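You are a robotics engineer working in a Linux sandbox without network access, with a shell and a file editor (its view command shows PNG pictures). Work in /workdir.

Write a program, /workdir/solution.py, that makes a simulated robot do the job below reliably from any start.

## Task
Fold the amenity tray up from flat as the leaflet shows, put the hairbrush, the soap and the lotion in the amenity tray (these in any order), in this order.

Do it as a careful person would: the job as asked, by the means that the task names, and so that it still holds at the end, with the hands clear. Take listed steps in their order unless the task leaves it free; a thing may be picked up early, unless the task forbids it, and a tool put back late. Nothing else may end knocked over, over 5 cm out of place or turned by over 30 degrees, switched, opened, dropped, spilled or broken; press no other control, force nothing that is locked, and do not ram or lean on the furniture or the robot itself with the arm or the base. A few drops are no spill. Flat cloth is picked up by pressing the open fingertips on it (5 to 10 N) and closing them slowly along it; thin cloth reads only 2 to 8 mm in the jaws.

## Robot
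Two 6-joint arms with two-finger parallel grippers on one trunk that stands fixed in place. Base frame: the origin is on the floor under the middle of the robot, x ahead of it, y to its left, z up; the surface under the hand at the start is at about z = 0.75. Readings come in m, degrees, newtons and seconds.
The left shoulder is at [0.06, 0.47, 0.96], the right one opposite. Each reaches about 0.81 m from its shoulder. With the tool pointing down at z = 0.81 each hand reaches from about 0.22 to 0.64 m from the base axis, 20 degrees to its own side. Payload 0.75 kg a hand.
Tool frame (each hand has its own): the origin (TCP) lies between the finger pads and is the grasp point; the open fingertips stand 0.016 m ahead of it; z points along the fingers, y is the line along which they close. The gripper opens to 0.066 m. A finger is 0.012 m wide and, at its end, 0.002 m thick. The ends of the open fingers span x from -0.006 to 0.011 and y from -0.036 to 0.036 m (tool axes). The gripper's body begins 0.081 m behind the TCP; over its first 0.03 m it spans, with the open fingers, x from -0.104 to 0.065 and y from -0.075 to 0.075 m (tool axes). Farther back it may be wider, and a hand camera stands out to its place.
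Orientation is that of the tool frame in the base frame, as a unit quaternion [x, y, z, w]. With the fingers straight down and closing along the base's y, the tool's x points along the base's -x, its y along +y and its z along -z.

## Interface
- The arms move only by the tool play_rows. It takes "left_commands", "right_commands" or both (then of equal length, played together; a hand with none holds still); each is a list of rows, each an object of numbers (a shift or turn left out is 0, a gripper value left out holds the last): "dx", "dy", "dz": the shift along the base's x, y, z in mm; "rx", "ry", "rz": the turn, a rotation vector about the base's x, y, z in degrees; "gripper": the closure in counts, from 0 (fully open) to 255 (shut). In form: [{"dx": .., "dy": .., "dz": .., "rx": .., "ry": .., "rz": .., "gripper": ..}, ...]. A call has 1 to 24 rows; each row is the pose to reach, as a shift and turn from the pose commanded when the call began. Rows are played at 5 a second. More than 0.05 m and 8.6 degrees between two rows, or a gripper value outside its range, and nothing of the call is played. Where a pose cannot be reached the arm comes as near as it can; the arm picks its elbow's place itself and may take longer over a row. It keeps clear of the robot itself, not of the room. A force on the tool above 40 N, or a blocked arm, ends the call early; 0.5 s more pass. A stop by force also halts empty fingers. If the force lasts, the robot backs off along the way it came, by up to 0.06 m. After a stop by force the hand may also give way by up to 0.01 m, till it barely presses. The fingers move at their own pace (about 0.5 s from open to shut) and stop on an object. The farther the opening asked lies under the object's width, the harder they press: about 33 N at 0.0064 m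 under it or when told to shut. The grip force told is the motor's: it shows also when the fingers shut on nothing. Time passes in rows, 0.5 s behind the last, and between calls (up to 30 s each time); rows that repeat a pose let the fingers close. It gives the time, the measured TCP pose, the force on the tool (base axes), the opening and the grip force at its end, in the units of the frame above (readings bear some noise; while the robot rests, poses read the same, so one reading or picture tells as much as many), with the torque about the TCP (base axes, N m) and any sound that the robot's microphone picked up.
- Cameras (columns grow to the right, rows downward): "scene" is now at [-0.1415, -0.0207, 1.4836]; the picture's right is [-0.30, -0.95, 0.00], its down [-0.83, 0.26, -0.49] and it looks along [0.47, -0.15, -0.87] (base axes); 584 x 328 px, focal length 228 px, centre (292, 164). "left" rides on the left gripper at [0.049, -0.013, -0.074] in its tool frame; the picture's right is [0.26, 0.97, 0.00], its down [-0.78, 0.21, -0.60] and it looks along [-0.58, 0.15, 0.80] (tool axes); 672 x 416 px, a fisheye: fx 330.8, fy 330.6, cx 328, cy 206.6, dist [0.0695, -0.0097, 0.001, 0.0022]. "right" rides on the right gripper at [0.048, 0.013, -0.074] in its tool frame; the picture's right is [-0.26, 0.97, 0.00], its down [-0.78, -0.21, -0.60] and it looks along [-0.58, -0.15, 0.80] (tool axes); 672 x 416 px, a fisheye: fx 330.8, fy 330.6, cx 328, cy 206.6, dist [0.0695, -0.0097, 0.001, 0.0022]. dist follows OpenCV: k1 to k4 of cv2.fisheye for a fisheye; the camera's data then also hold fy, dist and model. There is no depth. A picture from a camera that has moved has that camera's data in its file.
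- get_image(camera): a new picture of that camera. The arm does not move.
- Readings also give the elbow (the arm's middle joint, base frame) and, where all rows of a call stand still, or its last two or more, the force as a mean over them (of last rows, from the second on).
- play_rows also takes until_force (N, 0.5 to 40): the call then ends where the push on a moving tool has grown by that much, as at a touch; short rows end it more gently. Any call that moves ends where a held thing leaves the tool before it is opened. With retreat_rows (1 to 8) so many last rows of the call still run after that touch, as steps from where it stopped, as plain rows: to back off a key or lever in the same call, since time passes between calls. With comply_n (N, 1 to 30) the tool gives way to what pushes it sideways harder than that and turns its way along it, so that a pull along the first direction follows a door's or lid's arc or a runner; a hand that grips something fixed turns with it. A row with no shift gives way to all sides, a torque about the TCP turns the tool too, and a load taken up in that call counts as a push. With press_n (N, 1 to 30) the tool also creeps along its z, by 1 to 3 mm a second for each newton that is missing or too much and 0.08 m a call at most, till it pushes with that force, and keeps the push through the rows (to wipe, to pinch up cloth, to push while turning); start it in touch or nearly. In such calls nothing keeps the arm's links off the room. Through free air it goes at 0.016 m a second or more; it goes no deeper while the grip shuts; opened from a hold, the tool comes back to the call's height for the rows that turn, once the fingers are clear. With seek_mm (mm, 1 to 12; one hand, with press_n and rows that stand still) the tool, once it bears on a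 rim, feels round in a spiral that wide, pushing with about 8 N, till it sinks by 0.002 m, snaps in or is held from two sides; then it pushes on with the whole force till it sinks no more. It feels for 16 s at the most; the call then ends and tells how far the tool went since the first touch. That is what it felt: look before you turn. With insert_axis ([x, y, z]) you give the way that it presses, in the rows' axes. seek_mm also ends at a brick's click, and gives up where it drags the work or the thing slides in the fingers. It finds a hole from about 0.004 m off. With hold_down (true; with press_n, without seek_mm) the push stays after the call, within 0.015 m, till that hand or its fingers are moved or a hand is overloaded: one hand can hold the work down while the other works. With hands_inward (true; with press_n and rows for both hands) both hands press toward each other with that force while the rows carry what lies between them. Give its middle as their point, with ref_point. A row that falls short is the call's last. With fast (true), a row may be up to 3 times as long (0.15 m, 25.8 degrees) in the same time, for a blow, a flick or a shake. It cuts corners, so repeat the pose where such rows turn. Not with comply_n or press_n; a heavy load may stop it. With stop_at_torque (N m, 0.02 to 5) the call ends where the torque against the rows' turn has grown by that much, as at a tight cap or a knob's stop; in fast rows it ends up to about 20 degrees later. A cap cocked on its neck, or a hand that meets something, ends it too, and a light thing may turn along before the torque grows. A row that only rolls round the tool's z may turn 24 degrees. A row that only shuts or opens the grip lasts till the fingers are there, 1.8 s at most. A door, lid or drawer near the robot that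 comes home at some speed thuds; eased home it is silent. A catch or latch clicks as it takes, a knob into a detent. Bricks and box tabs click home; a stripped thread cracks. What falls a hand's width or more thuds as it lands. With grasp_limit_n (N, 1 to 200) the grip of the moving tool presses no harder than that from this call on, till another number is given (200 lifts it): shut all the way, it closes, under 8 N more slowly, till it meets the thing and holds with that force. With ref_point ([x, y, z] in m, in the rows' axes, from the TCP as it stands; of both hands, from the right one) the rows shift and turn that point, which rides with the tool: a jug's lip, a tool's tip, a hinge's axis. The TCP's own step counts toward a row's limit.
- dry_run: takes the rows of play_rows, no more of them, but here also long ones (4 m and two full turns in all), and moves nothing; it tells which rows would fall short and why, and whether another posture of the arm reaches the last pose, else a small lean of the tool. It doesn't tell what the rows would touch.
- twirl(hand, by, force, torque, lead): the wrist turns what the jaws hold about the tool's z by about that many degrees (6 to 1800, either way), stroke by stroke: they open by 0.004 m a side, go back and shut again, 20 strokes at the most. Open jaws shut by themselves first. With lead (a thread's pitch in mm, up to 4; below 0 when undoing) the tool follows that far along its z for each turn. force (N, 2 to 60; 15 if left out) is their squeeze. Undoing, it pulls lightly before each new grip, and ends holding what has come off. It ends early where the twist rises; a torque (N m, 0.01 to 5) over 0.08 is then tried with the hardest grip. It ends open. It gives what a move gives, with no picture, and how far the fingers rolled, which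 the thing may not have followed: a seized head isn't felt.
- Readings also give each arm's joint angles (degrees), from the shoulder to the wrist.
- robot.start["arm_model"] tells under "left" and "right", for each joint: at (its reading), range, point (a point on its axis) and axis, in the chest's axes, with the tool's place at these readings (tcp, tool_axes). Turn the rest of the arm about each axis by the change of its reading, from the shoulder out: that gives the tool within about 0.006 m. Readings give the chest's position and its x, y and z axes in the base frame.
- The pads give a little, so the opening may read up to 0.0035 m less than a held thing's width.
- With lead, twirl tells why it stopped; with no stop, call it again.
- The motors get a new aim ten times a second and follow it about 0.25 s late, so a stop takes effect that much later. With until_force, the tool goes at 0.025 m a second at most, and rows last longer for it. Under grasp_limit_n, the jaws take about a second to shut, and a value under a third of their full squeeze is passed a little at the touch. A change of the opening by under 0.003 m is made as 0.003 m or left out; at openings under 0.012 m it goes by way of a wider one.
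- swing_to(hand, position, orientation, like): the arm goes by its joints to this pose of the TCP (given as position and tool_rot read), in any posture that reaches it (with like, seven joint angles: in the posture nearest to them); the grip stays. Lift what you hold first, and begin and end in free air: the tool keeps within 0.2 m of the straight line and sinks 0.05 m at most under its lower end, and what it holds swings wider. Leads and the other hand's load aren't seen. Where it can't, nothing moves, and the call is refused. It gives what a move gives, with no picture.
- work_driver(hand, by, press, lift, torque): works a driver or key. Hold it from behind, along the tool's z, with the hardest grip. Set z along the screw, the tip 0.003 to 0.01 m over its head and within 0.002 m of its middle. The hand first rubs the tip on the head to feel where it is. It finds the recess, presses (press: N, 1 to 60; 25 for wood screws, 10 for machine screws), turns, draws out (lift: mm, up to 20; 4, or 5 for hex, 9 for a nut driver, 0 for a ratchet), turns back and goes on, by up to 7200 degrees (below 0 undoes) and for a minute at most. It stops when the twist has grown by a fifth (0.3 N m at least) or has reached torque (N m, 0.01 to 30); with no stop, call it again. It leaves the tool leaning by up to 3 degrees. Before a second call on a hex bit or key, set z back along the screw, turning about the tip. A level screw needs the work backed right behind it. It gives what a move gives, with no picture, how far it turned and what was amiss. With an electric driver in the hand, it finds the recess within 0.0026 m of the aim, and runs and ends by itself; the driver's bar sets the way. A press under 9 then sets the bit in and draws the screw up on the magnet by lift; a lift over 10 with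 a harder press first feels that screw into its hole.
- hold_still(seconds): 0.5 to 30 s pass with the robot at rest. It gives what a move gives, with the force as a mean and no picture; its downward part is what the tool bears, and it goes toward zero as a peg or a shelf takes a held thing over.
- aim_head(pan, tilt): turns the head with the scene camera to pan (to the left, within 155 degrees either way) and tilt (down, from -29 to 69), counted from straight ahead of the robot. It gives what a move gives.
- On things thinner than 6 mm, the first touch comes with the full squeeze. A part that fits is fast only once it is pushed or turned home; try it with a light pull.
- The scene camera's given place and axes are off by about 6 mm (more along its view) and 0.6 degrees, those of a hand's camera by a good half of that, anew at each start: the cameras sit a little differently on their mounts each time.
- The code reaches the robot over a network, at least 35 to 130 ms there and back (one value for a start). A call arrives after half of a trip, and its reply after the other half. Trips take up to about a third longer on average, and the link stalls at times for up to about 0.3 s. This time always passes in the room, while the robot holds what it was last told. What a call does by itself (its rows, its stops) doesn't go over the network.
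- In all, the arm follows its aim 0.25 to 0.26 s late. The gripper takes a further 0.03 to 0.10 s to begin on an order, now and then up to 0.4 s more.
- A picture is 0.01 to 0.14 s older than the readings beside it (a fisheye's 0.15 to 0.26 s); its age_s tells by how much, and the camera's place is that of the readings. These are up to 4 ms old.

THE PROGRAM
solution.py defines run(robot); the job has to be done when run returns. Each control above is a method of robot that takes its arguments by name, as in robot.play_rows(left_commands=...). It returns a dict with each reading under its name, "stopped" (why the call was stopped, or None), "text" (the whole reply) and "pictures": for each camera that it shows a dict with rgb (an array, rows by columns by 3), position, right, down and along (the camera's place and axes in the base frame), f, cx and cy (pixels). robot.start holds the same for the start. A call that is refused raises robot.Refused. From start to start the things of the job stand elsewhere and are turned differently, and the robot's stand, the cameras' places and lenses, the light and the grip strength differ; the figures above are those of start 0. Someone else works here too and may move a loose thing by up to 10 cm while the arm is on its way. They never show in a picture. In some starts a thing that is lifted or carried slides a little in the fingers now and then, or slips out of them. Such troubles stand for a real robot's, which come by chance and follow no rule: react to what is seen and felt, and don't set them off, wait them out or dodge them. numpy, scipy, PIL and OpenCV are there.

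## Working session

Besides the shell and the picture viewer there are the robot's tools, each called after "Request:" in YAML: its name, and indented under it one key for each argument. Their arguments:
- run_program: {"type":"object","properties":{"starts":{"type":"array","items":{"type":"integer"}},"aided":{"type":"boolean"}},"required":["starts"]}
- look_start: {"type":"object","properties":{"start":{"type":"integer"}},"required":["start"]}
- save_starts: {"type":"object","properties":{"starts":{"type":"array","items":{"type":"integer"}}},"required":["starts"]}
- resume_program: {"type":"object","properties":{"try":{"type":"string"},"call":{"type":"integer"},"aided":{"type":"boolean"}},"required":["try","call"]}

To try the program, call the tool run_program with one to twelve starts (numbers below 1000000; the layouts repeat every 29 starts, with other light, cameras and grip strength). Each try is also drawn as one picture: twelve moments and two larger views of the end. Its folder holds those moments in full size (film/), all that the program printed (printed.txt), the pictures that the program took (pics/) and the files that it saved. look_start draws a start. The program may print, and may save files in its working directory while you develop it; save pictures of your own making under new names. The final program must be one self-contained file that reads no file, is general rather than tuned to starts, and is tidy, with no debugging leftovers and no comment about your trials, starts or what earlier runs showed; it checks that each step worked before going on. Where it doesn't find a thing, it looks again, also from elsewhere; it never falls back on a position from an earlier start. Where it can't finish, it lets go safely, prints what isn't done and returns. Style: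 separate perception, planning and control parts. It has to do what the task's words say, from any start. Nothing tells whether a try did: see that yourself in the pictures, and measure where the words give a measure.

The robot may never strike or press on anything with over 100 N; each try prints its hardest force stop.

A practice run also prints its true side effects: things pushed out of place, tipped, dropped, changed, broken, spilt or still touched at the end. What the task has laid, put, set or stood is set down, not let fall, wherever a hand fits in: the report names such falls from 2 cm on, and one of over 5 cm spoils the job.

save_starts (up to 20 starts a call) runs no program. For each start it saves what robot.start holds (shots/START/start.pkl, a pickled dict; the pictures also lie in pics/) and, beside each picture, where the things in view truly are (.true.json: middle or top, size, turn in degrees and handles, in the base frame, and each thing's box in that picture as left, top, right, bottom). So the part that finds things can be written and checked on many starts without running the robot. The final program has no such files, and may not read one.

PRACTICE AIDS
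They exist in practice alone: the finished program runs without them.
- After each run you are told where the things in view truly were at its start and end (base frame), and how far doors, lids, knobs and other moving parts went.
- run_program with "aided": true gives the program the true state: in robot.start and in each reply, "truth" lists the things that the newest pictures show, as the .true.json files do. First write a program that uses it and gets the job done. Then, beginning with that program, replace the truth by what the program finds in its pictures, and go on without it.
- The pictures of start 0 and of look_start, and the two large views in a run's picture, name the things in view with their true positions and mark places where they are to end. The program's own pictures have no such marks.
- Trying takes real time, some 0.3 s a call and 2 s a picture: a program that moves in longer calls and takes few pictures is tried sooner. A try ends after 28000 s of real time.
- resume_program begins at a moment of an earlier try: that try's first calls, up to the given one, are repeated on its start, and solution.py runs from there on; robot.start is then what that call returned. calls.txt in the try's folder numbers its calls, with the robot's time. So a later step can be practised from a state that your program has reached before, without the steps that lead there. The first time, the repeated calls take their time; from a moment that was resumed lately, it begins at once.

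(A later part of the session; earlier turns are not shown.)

```bash
cd /workdir; wc -l dev/*.py; cat tmp/ed.py
```

```text
   161 dev/aid.py
     7 dev/build.py
    27 dev/dry.py
     7 dev/e1.py
    19 dev/e2.py
     8 dev/e3.py
     6 dev/e4.py
   286 dev/p1_geometry.py
   185 dev/p2_tray.py
   523 dev/p3_perception.py
   599 dev/p4_planning.py
   181 dev/p5_control.py
   138 dev/p6_lookout.py
   264 dev/p7_folding.py
    68 dev/p8_packing.py
    75 dev/p9_run.py
   228 dev/prim.py
  2782 total
D='/workdir/dev/'
P1,P2,P3,P4,P5,P6,P7,P8,P9,AID=[D+n+'.py' for n in('p1_geometry','p2_tray','p3_perception','p4_planning','p5_control','p6_lookout','p7_folding','p8_packing','p9_run','aid')]
def sub(f,a,b):
    s=open(f).read();assert s.count(a)==1,(f,a,s.count(a));open(f,'w').write(s.replace(a,b))
def between(f,a,b,new):
    s=open(f).read();i=s.index(a);j=s.index(b,i) if b else len(s);open(f,'w').write(s[:i]+new+s[j:])
def append(f,new): open(f,'a').write(new)
```

```bash
cd /workdir; cat dev/p3_perception.py
```

```text
# ======================================================================================
# Perception
# ======================================================================================

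def reported_camera(picture):
    axes = np.column_stack([picture["right"], picture["down"], picture["along"]])
    return Pose(Rotation.from_matrix(axes).as_matrix(), np.array(picture["position"]) * 1000)


def sample(image, pixels, outside=np.nan):
    return ndimage.map_coordinates(image, [pixels[..., 1], pixels[..., 0]], order=1, cval=outside, output=float)


class View:
    """A picture with its lens, its camera's pose and the parts of it that the robot hides."""

    def __init__(self, picture, camera):
        self.rgb = np.asarray(picture["rgb"])
        self.camera = camera
        self.focal = vec(picture["f"], picture.get("fy", picture["f"]))
        self.centre = vec(picture["cx"], picture["cy"])
        self.fisheye = np.array(picture["dist"]) if picture.get("model") == "fisheye" else None
        self.hidden = np.zeros(self.rgb.shape[:2], np.uint8)
        self.smooth = cv2.GaussianBlur(self.rgb.astype(np.float32), (0, 0), 0.7)
        red, green, blue = np.moveaxis(self.smooth + 6, 2, 0)
        self.teal = np.log((green + blue) / (2 * red))

    def table_colour(self):
        pixels = self.project(box_corners(np.arange(220, 700, 12), np.arange(-450, 560, 12), [TABLE]))
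        colours = np.column_stack([sample(self.smooth[..., k], pixels, 0.0) for k in range(3)])
        colours = colours[colours[:, 1] > 0]
        if len(colours) < 50:
            colours = self.smooth[::8, ::8].reshape(-1, 3)
        warmth = np.log((colours[:, 0] + 6) / (colours[:, 2] + 6))
        warm = colours[warmth >= min(0.11, np.percentile(warmth, 90) - 0.08)]
        return np.median(warm[warm[:, 1] >= np.percentile(warm[:, 1], 30)], axis=0)

    def radius_of(self, angle):
        if self.fisheye is None:
            return np.tan(np.minimum(angle, 1.45))
        return angle * np.polyval([*self.fisheye[::-1], 1], np.minimum(angle, 1.6) ** 2)

    def project(self, points, camera=None):
        camera = camera or self.camera
        local = (points - camera.p) @ camera.R
        off_axis = np.hypot(local[..., 0], local[..., 1]) + 1e-9
        scale = self.radius_of(np.arctan2(off_axis, local[..., 2])) / off_axis
        return local[..., :2] * scale[..., None] * self.focal + self.centre

    def paint(self, mask, solids, camera=None):
        """Draws convex solids, each given by its corners, into a mask."""
        for corners in solids:
            halfway = (corners[:, None] + corners[None]).reshape(-1, 3) / 2
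            pixels = np.clip(self.project(halfway, camera), -3000, 3000)
            cv2.fillConvexPoly(mask, cv2.convexHull(np.round(pixels * 8).astype(np.int32)), 1, shift=3)
        return mask

    def hide(self, solids, margin):
        mask = self.paint(np.zeros_like(self.hidden), solids)
        self.hidden |= cv2.dilate(mask, np.ones((2 * margin + 1,) * 2, np.uint8))


def image_normals(view, camera, points, along, outward):
    """Pixels of edge points and the edges' normals there, which point to the outward side."""
    pixels = view.project(points, camera)
    normals = unit(view.project(points + 0.1 * along, camera) - pixels)[:, ::-1] * (1, -1)
    side = np.sum((view.project(points + 0.1 * outward, camera) - pixels) * normals, axis=1)
    return pixels, normals * np.where(side < 0, -1, 1)[:, None]


def find_steps(channel, pixels, normals, reach, plausible):
    """Looks along each normal for a rise in a channel; gives where it is, and whether there is one.

    plausible(inner, outer) tells which pairs of pixels have the right colours for the edge's two sides.
    """
    span = 12
    offsets = np.arange(-reach - 3, reach + 3.1, 0.5)
    lines = pixels[:, None] + normals[:, None] * offsets[:, None]
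    values = sample(channel, lines)
    rise = np.nan_to_num(values[:, 8:-4] - values[:, 4:-8]) * plausible(lines[:, :-span], lines[:, span:])
    rise *= 1 - 0.5 * np.abs(offsets[6:-6]) / reach
    best = rise.argmax(axis=1)
    profile = np.take_along_axis(values, best[:, None] + np.arange(span + 1), axis=1)
    low, high = profile[:, :2].mean(axis=1), profile[:, -2:].mean(axis=1)
    share = (profile - low[:, None]) / np.maximum(high - low, 1)[:, None]
    offset = offsets[best + span] - 0.5 * (share.sum(axis=1) - 0.5)
    found = (rise.max(axis=1) > 3) & np.isfinite(offset)
    return pixels + normals * np.nan_to_num(offset)[:, None], found


@dataclass
class Edges:
    """Model points matched with edges in a picture."""
    which: np.ndarray
    pixels: np.ndarray
    normals: np.ndarray
    expected: int

    def misfit(self, pixels):
        return np.sum((pixels - self.pixels) * self.normals, axis=1)


def match_outline(view, blank, reach, camera):
    """Matches the flat blank's silhouette with the borders of the teal card in a picture."""
    place, outward, face = blank.pose(RIM_PLACE), RIM_OUTWARD @ blank.pose.R.T, RIM_FACE
    to_camera = camera.p - place
    contour = np.sum(outward * to_camera, axis=1) * np.sum(face * to_camera, axis=1) < 0
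    pixels, normals = image_normals(view, camera, place, np.cross(face, outward), outward + face)
    covered = view.paint(view.hidden.copy(), blank.solids(), camera)
    for distance in (3, 5, 8):
        contour &= sample(covered, pixels + distance * normals, 1) < 0.5
    which = np.flatnonzero(contour & (sample(view.hidden, pixels - 3 * normals, 1) < 0.5))
    red = view.smooth[..., 0]

    def plausible(inner, outer):
        card, beyond = sample(view.teal, inner), sample(view.teal, outer)
        return ((card > 0.3) & (card - beyond > 0.35) & (beyond < 0.3)
                & (sample(red, outer) > 1.8 * sample(red, inner)) & (sample(view.hidden, outer, 1) < 0.5))

    matched, found = find_steps(red, pixels[which], normals[which], reach, plausible)
    return Edges(which[found], matched[found], normals[which][found], len(which))


def robust_fit(misfit, start, spread, scale):
    """Minimises a robust misfit with a prior round zero; gives the result and the data's information."""
    x = np.array(start, float)
    for _ in range(3):
        residual = misfit(x)
        J = np.column_stack([(misfit(x + step) - residual) / 0.01 for step in 0.01 * np.eye(len(x))])
        step = np.zeros_like(x)
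        for _ in range(8):
            weight = 1 / (scale ** 2 + (residual + J @ step) ** 2)
            information = J.T @ (J * weight[:, None])
            step = -np.linalg.solve(information + np.diag(spread ** -2.0), J.T @ (residual * weight) + x / spread ** 2)
        x += step
    return x, information


def locate_camera(view, blank):
    """The camera's pose that fits a flat blank's outline, and its covariance; None if too little fits."""
    spread = vec(20, 20, 20, 4, 4, 4)
    x = np.zeros(6)
    for reach in (36, 24, 14, 8, 4, 3):
        edges = match_outline(view, blank, reach, view.camera.nudged(x))
        if len(edges.which) < 40:
            return None
        points = blank.pose(RIM_PLACE[edges.which])

        def misfit(step):
            return edges.misfit(view.project(points, view.camera.nudged(step)))

        x, information = robust_fit(misfit, x, spread, max(0.6, reach / 6))
    if np.sum(np.abs(misfit(x)) < 0.8) < max(40, 0.55 * edges.expected):
        return None
    return view.camera.nudged(x), np.linalg.inv(information + np.diag(spread ** -2.0))


def finger_samples(opening):
    """Points on the fingers' outlines as their own camera sees them, with directions along and outward."""
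    rows = []
    for side, ((a, b, first, last), outward) in itertools.product(SIDES, zip(FINGER_EDGES, (X + Y, Z - Y, -X - Y))):
        a, b = np.array(a), np.array(b)
        for share in np.linspace(first, last, 10):
            rows.append(np.array([a + share * (b - a) + Y * opening / 2, unit(b - a), outward]) * (1, side, 1))
    return np.moveaxis(np.array(rows), 1, 0)


def locate_mount(views, mount, opening):
    """The camera's pose on the gripper, from the outlines of the open fingers, and its covariance."""
    points, along, outward = finger_samples(opening)
    image = np.mean([view.smooth[..., 1] for view in views], axis=0)
    spread = vec(5, 5, 5, 0.5, 0.5, 0.5)
    x = np.zeros(6)

    def plausible(inner, outer):
        return sample(image, outer) > 1.15 * sample(image, inner)

    for reach in (26, 16, 8, 4, 3):
        pixels, normals = image_normals(views[0], mount.nudged(x), points, along, outward)
        matched, found = find_steps(image, pixels, normals, reach, plausible)
        edges = Edges(np.flatnonzero(found), matched[found], normals[found], len(points))
        x, information = robust_fit(lambda step: edges.misfit(views[0].project(points[found], mount.nudged(step))),
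                                    x, spread, max(0.6, reach / 5))
    return mount.nudged(x), np.linalg.inv(information + np.diag(spread ** -2.0))


def whitener(covariance):
    return np.linalg.inv(np.linalg.cholesky(covariance))


@dataclass
class Sighting:
    """A hand camera's pose as measured on the flat blank."""
    hand: str
    joints: np.ndarray
    camera: Pose
    covariance: np.ndarray


CHAIN_SPREAD = vec(2, 2, 2, 3, 2, 3, 2, 2, 1, 0.2, 0.2, 0.7, 0.7)
MOUNT_SPREAD = vec(4, 4, 5, 0.5, 0.5, 0.5)
READING_NOISE = vec(0.35, 0.35, 0.35, 0.08, 0.08, 0.08)


def calibrate(chains, mounts, finger_fits, sightings, blank):
    """Fits the arms' errors, the cameras' mounts and the blank's true pose to all sightings."""
    hands = list(chains)
    spread = np.r_[np.tile(np.r_[CHAIN_SPREAD, MOUNT_SPREAD], len(hands)), 30, 30, 10]
    weights = [whitener(s.covariance + np.diag(READING_NOISE ** 2)) for s in sightings]
    finger_weights = {hand: whitener(finger_fits[hand][1] + np.diag(READING_NOISE ** 2) / 4) for hand in hands}

    def unpack(x):
        arms = dict(zip(hands, x[:-3].reshape(len(hands), -1)))
        return ({hand: chains[hand].corrected(errors[:13]) for hand, errors in arms.items()},
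                {hand: mounts[hand].nudged(errors[13:]) for hand, errors in arms.items()},
                blank.nudged(vec(x[-3], x[-2], 0, 0, 0, x[-1])))

    def misfit(x):
        chain, mount, true_blank = unpack(x)
        parts = [weight @ (chain[s.hand].pose(s.joints) @ mount[s.hand]).step_to(true_blank @ blank.inverse() @ s.camera)
                 for s, weight in zip(sightings, weights)]
        parts += [finger_weights[hand] @ mount[hand].step_to(finger_fits[hand][0]) for hand in hands]
        return np.concatenate([*parts, x / spread])

    x = least_squares(misfit, np.zeros(len(spread)), x_scale=spread, max_nfev=5).x
    return unpack(least_squares(misfit, x, x_scale=spread, loss="soft_l1", f_scale=2.5, max_nfev=8).x)


def shades_of(rgb, table):
    """How far each pixel is of each colour that matters, judged against the table's colour."""
    relative = np.log((rgb + 6) / (table + 6)).astype(np.float32)
    light = relative[..., 1]
    red, blue = relative[..., 0] - light, relative[..., 2] - light
    dim = ramp(-light, 0.6, 0.9)
    teal = ramp(-red - 0.17 * dim, 0.25, 0.48) * ramp(-blue, -0.9, -0.7)
    grey = np.minimum(ramp(blue - red, 0.14, 0.3), ramp(-red, 0.02, 0.08)) * (1 - teal)
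    return {"teal": teal,
            "white": grey * (1 - dim),
            "dark": np.maximum(grey * dim, ramp(-light, 1.5, 1.8) * (1 - teal)),
            "pink": np.minimum(ramp(blue + red, 0.18, 0.36), ramp(red, -0.04, 0.04)),
            "amber": ramp(red - blue, 0.14, 0.32) * ramp(-blue, 0.05, 0.15),
            "bare": (np.abs(red - 0.03) < 0.14) * (blue < 0.13) * (blue > -0.5) * (light > -1.3)}


class Chart:
    """A picture redrawn on a level plane round a thing, and where it shows that thing's colours."""

    def __init__(self, view, thing, half, cell):
        self.eye, self.cell, self.card = view.camera.p, cell, isinstance(thing, Tray)
        self.corner = thing.pose.p - vec(half, half, 0)
        count = 16 * int(np.ceil(half / cell / 8))
        columns, rows = np.meshgrid(np.arange(count) * cell, np.arange(count) * cell)
        points = self.corner + np.stack([columns, rows, 0 * rows], axis=-1)
        pixels = view.project(points).astype(np.float32)
        shades = shades_of(cv2.remap(view.smooth, pixels, None, cv2.INTER_LINEAR), view.table_colour())
        main, *others = (shades[colour] for colour in thing.colours)
        self.shown = np.minimum(main + sum(others) * self.patches(main, 26), 1)
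        self.ground = np.maximum(shades["bare"], shades["teal"])
        veiled = self.closed(self.shown > 0.5, 0 if self.card else 18)
        for colour in {"dark", "white", "pink", "amber"} - set(thing.colours):
            veiled |= self.patches(shades[colour], 0)
        veiled = self.closed(veiled, 3.5) * (self.shown <= 0.5)
        self.known = (cv2.remap(1 - view.hidden, pixels, None, cv2.INTER_NEAREST) * (1 - veiled)).astype(np.float32)

    def disc(self, radius):
        return cv2.getStructuringElement(cv2.MORPH_ELLIPSE, (2 * int(round(radius / self.cell)) + 1,) * 2)

    def closed(self, mask, radius):
        return cv2.morphologyEx(mask.astype(np.uint8), cv2.MORPH_CLOSE, self.disc(radius))

    def patches(self, shade, margin):
        """Where a colour covers more than a thin line, with a margin round it."""
        return cv2.dilate(cv2.morphologyEx((shade > 0.6).astype(np.uint8), cv2.MORPH_OPEN, self.disc(2)), self.disc(margin))

    def paint(self, solids):
        """The solids' silhouette; of card, whose cut edges are brown, only the faces toward the camera count."""
        mask = np.zeros(self.shown.shape, np.uint8)
        for corners in solids:
            if self.card:
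                back, front = corners.reshape(2, -1, 3)
                corners = front if (front[0] - back[0]) @ (self.eye - front[0]) > 0 else back
            stretch = (self.eye[2] - self.corner[2]) / np.maximum(self.eye[2] - corners[:, 2:], 8)
            cells = (self.eye + (corners - self.eye) * stretch - self.corner)[:, :2] / self.cell
            cv2.fillConvexPoly(mask, cv2.convexHull(np.round(cells * 16).astype(np.int32)), 1, shift=4)
        return mask

    def soften(self, image, blur):
        """The known part of an image, blurred and thinned out so that its squares sum to an area."""
        factor = 2 ** int(np.clip(np.log2(blur / self.cell), 0, 4))
        small = cv2.resize(image * self.known, None, fx=1 / factor, fy=1 / factor, interpolation=cv2.INTER_AREA)
        return cv2.GaussianBlur(small, (0, 0), blur / self.cell / factor).ravel() * self.cell * factor

    def misfit(self, solids):
        """The area in which the picture differs from the solids' silhouette."""
        return np.sum(np.abs(self.paint(solids) - self.shown) * self.known) * self.cell ** 2

    def agreement(self, thing):
        """The areas where the picture shows the thing as expected, and where it plainly does not."""
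        mask = self.paint(thing.solids())
        known, shown = self.known > 0.5, self.shown > 0.5
        wrong = known & (shown != mask) & (cv2.dilate(mask, self.disc(14)) > 0)
        wrong = cv2.morphologyEx(wrong.astype(np.uint8), cv2.MORPH_OPEN, self.disc(2.5))
        return vec(np.sum(known & shown & (mask > 0)), wrong.sum()) * self.cell ** 2


def fit_silhouette(charts, thing, play, loose=None):
    """Moves a thing, and bends its loose creases, until its silhouettes fit.

    play is how far its six coordinates may be off, loose the same for creases by their names.
    """
    loose = loose or {}
    spread = np.r_[play, list(loose.values())]
    free = np.flatnonzero(spread)
    grain = np.r_[1, 1, 2, np.full(3, 80 / thing.radius), np.full(len(loose), 1.5)]
    x = np.zeros(len(spread))

    def varied(x):
        return thing.varied(x[:6], dict(zip(loose, x[6:])))

    def drawn(x, blur):
        solids = varied(x).solids()
        return np.concatenate([chart.soften(chart.paint(solids), blur) for chart in charts])

    for blur in (7, 7, 7, 4, 4, 2.5, 2.5, 1.6, 1.6):
        residual = drawn(x, blur) - np.concatenate([chart.soften(chart.shown, blur) for chart in charts])
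        steps = np.diag(grain * blur / 2)[free]
        J = np.column_stack([(drawn(x + step, blur) - drawn(x - step, blur)) / (2 * step.max()) for step in steps])
        weight, prior = 0.9 / blur, spread[free] ** -2.0
        change = np.linalg.solve(weight * J.T @ J + np.diag(prior), weight * J.T @ residual + prior * x[free])
        x[free] -= change / max(1.0, np.abs(change / grain[free]).max() / (3 * blur))
    return varied(x)


def search(chart, guesses, swing, count=1):
    """Slides each guess over a chart and turns it by up to swing; gives the best places, each with a score of up to 1."""
    evidence = (2 * chart.shown - 1) * chart.known
    clutter = np.maximum(chart.shown, 0.4 * (1 - chart.ground))
    found = []
    for guess in guesses:
        for yaw in np.arange(-swing, swing + 1, 6 if guess.radius > 100 else 12):
            turned = guess.at(guess.pose.nudged(vec(0, 0, 0, 0, 0, yaw)))
            mask = chart.paint(turned.solids())
            ring = cv2.dilate(mask, chart.disc(12)) - cv2.dilate(mask, chart.disc(4))
            left, top, width, height = cv2.boundingRect(mask | ring)
            inner, outer = (m[top:top + height, left:left + width].astype(np.float32) for m in (mask, ring))
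            scores = (cv2.matchTemplate(evidence.astype(np.float32), inner / inner.sum(), cv2.TM_CCORR)
                      - cv2.matchTemplate(clutter.astype(np.float32), outer / outer.sum(), cv2.TM_CCORR))
            for _ in range(count):
                _, score, _, (column, row) = cv2.minMaxLoc(scores)
                found.append((score, turned.at(turned.pose.shifted(vec(column - left, row - top, 0) * chart.cell))))
                cv2.circle(scores, (column, row), int(guess.radius / chart.cell), -9, -1)
    best = []
    for score, thing in sorted(found, key=lambda pair: -pair[0]):
        if all(np.linalg.norm(thing.pose.p - other.pose.p) > thing.radius for _, other in best):
            best.append((score, thing))
    return best[:count]


def disagreement(charts, thing, least):
    """The share of a thing's silhouettes that the pictures contradict; 1 where they hardly show it."""
    right, wrong = np.sum([chart.agreement(thing) for chart in charts], axis=0)
    return min(1.0, wrong / right) if right > least * thing.radius ** 2 else 1.0


def scan_folds(charts, tray, ranges):
    """Tries each crease over its range of angles; one that the pictures do not show stays as expected."""
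    for name, (low, high) in ranges.items():
        expected = tray.folds[name]

        def cost(angle):
            solids = tray.with_folds({name: angle}).solids()
            return sum(chart.misfit(solids) for chart in charts) + 1.5 * abs(angle - expected)

        tray = tray.with_folds({name: min([expected, *np.arange(low, high + 1, 7.0)], key=cost)})
    return tray


def measure(views, guess, play, ranges=None, least=0.15):
    """Fits a thing to the pictures, with its creases free within some ranges; gives it and its disagreement."""
    charts = [Chart(view, guess, guess.radius + 45, 0.5 + guess.radius / 500) for view in views]
    if not ranges:
        guess = fit_silhouette(charts, guess, play)
    for _ in range(2 if ranges else 0):
        guess = fit_silhouette(charts, scan_folds(charts, guess, ranges), play, dict.fromkeys(ranges, 6.0))
        guess = guess.with_folds({name: np.clip(guess.folds[name], *span) for name, span in ranges.items()})
    return guess, disagreement(charts, guess, least)


def candidates(view, guesses, reach, swing, count=1):
    """Scored places within some reach of the guesses where a picture may show the thing, the likeliest first."""
    first = guesses[0]
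    cell = float(np.clip(reach / 120, 2, 4) if first.radius < 100 else 4)
    found = search(Chart(view, first, first.radius + reach, cell), guesses, swing, count)
    return [search(Chart(view, thing, thing.radius + 70, 1.5 + thing.radius / 140), [thing], min(swing, 12))[0]
            for _, thing in found]


def find_blank(view, guess, reach):
    """The flat blank as one picture shows it, turned like the guess; None if it is not there."""
    _, rough = candidates(view, [guess], reach, 90)[0]
    blank, wrong = measure([view], rough, vec(15, 15, 0, 0, 0, 8))
    return blank if wrong < 0.25 else None


TRAY_PLAY, TRAY_NUDGE = vec(12, 12, 0, 0, 0, 6), vec(3, 3, 0, 0, 0, 1.5)
GOOD_FIT = 0.06
ANY_FOLDS = {name: {"wall": (0, 112), "ear": (-84, 98)}[name[0]] for name in CREASES if name[0] in ("wall", "ear")}


def find_tray(views, guess, place, ranges):
    """The tray as it was or, failing that, somewhere near a place; gives it and its disagreement."""
    fit = measure(views, guess, TRAY_PLAY, ranges)
    if fit[1] > GOOD_FIT:
        _, moved = candidates(views[0], [guess.at(guess.pose.shifted(place - guess.pose.p))], 140, 66)[0]
        fit = min(fit, measure(views, moved, TRAY_PLAY, {**ANY_FOLDS, **(ranges or {})}), key=lambda pair: pair[1])
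    return fit


def place_camera(view, blank):
    """Like locate_camera, for a camera whose pose is known only roughly."""
    _, apparent = candidates(view, [blank], 90, 18)[0]
    apparent, _ = measure([view], apparent, vec(15, 15, 15, 4, 4, 8))
    view.camera = blank.pose @ apparent.pose.inverse() @ view.camera
    return locate_camera(view, blank)


def find_cartons(view):
    """The hairbrush and the soap in a picture from the head; they lie near each other. None if they are not seen."""
    found = [candidates(view, [on_table(item, y=-150, lift=8)], 480, 90, 4) for item in ITEMS if not item.round]

    def merit(pair):
        (score, one), (other_score, other) = pair
        return min(score, other_score) + (score + other_score) / 2 - max(0, np.linalg.norm(one.pose.p - other.pose.p) - 130) / 300

    pair = max(itertools.product(*found), key=merit)
    return [measure([view], item, vec(10, 10, 0, 0, 0, 10))[0] for _, item in pair] if merit(pair) > 0.4 else None


ITEM_PLAY, ITEM_NUDGE = vec(10, 10, 5, 0, 0, 10), vec(3, 3, 0.5, 0, 0, 3)


def screened(view, tray, place):
    """A picture without the parts where the tray's panels stand between the camera and a place."""
    view = copy.copy(view)
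    view.hidden = view.hidden.copy()
    for corners in tray.solids():
        normal = corners[len(corners) // 2] - corners[0]
        if (normal @ (view.camera.p - corners[0])) * (normal @ (place - corners[0])) < 0:
            view.hide([corners], 3)
    return view


def measure_item(views, guess, tray, play=ITEM_PLAY):
    play = play * (1, 1, 1, 1, 1, not guess.upright)
    return measure([screened(view, tray, guess.pose.p) for view in views], guess, play)


def find_item(views, item, place, tray, bench):
    """An item as it was or, failing that, somewhere near a place on the table; gives it and its disagreement."""
    fit = measure_item(views, item, tray)
    for stance, view in itertools.product(item.stances(place), views):
        if fit[1] > 2 * GOOD_FIT:
            swing = 0 if stance.upright else 180 if item.round else 90
            for _, guess in candidates(screened(view, tray, place), [stance], 130, swing, 2):
                if guess.pose.p[0] > bench.front - 15:
                    fit = min(fit, measure_item(views, guess, tray), key=lambda pair: pair[1])
    return fit


class Bench:
    """The table's front edge and what may stand on it, as far as one picture from the head tells.

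    Things count as upright, but for the broad leaflet, which is propped up and leans back.
    """
    CELL, LEAFLET_SLOPE = 12.0, 0.44

    def __init__(self, view, tray, items, headroom):
        """headroom is how high the place of the toiletries counts as taken."""
        free = shades_of(view.smooth, view.table_colour())["bare"].astype(np.uint8)
        known = np.zeros_like(free)
        for thing in (tray, *items):
            view.paint(known, thing.solids())
        known = cv2.dilate(known, np.ones((11, 11), np.uint8))
        free = cv2.morphologyEx(free | known, cv2.MORPH_CLOSE, np.ones((3, 3), np.uint8))
        free &= 1 - (known & cv2.morphologyEx(1 - free, cv2.MORPH_CLOSE, np.ones((1, 61), np.uint8)))
        self.front = self.front_edge(view, np.vstack([thing.skin() for thing in (tray, *items)])[:, 0].min())

        xs, ys, zs = np.arange(self.front + 15, 900, self.CELL), np.arange(-560, 561, self.CELL), np.arange(0, 330, self.CELL)
        grid = box_corners(xs, ys, zs + TABLE).reshape(len(xs), len(ys), len(zs), 3)
        broad = ndimage.binary_opening(sample(free, view.project(grid[:, :, 0]), 1) < 0.5, np.ones((8, 28)))
        grid[ndimage.binary_dilation(broad, iterations=2), :, 0] += zs * self.LEAFLET_SLOPE
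        filled = np.logical_and.accumulate(sample(free, view.project(grid), 1) < 0.5, axis=2)
        clutter = grid[filled & ~ndimage.binary_erosion(filled)]
        platform = box_corners([PLATFORM_FRONT], ys, np.arange(TABLE, PLATFORM_TOP, self.CELL))
        board = self.board_under(items)
        self.fixed = np.vstack([clutter, platform, *(board + Z * z for z in np.linspace(0, headroom, int(headroom / 30) + 1))])

    @staticmethod
    def front_edge(view, nearest):
        """Where the lit top ends on the robot's side of the nearest thing that lies on it."""
        xs = np.arange(nearest - 120, nearest + 100, 3.0)
        grid = box_corners(xs, np.arange(-350, 500, 10.0), [TABLE]).reshape(len(xs), -1, 3)
        profile = np.log(sample(view.smooth[..., 0], view.project(grid), 0.0) + 6)
        rise = np.median(profile[4:] - profile[:-4], axis=1)
        peaks = np.flatnonzero((rise > 0.08) & (rise == ndimage.maximum_filter1d(rise, 7)))
        return xs[peaks[-1] + 2] if len(peaks) else nearest

    @staticmethod
    def board_under(items):
        """Points on the board that the toiletries lie on, which has the table's colour."""
        frame = max(items, key=lambda item: item.size[0]).pose
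        local = frame.inverse()(np.vstack([item.skin() for item in items]))
        low, high = local.min(axis=0) - 22, local.max(axis=0) + 22
        points = frame(box_corners(*(np.linspace(low[k], high[k], 18) for k in range(2)), [0]))
        return points * (1, 1, 0) + Z * (TABLE + 8)

    def overhang(self, pose):
        """How far a tray's floor stands out over the table's edge at this pose."""
        return self.front - pose(PRISMS["floor"])[:, 0].min()

    def carries(self, pose, inset=55.0, overhang=12.0):
        return pose.p[0] > self.front + inset and self.overhang(pose) < overhang
```

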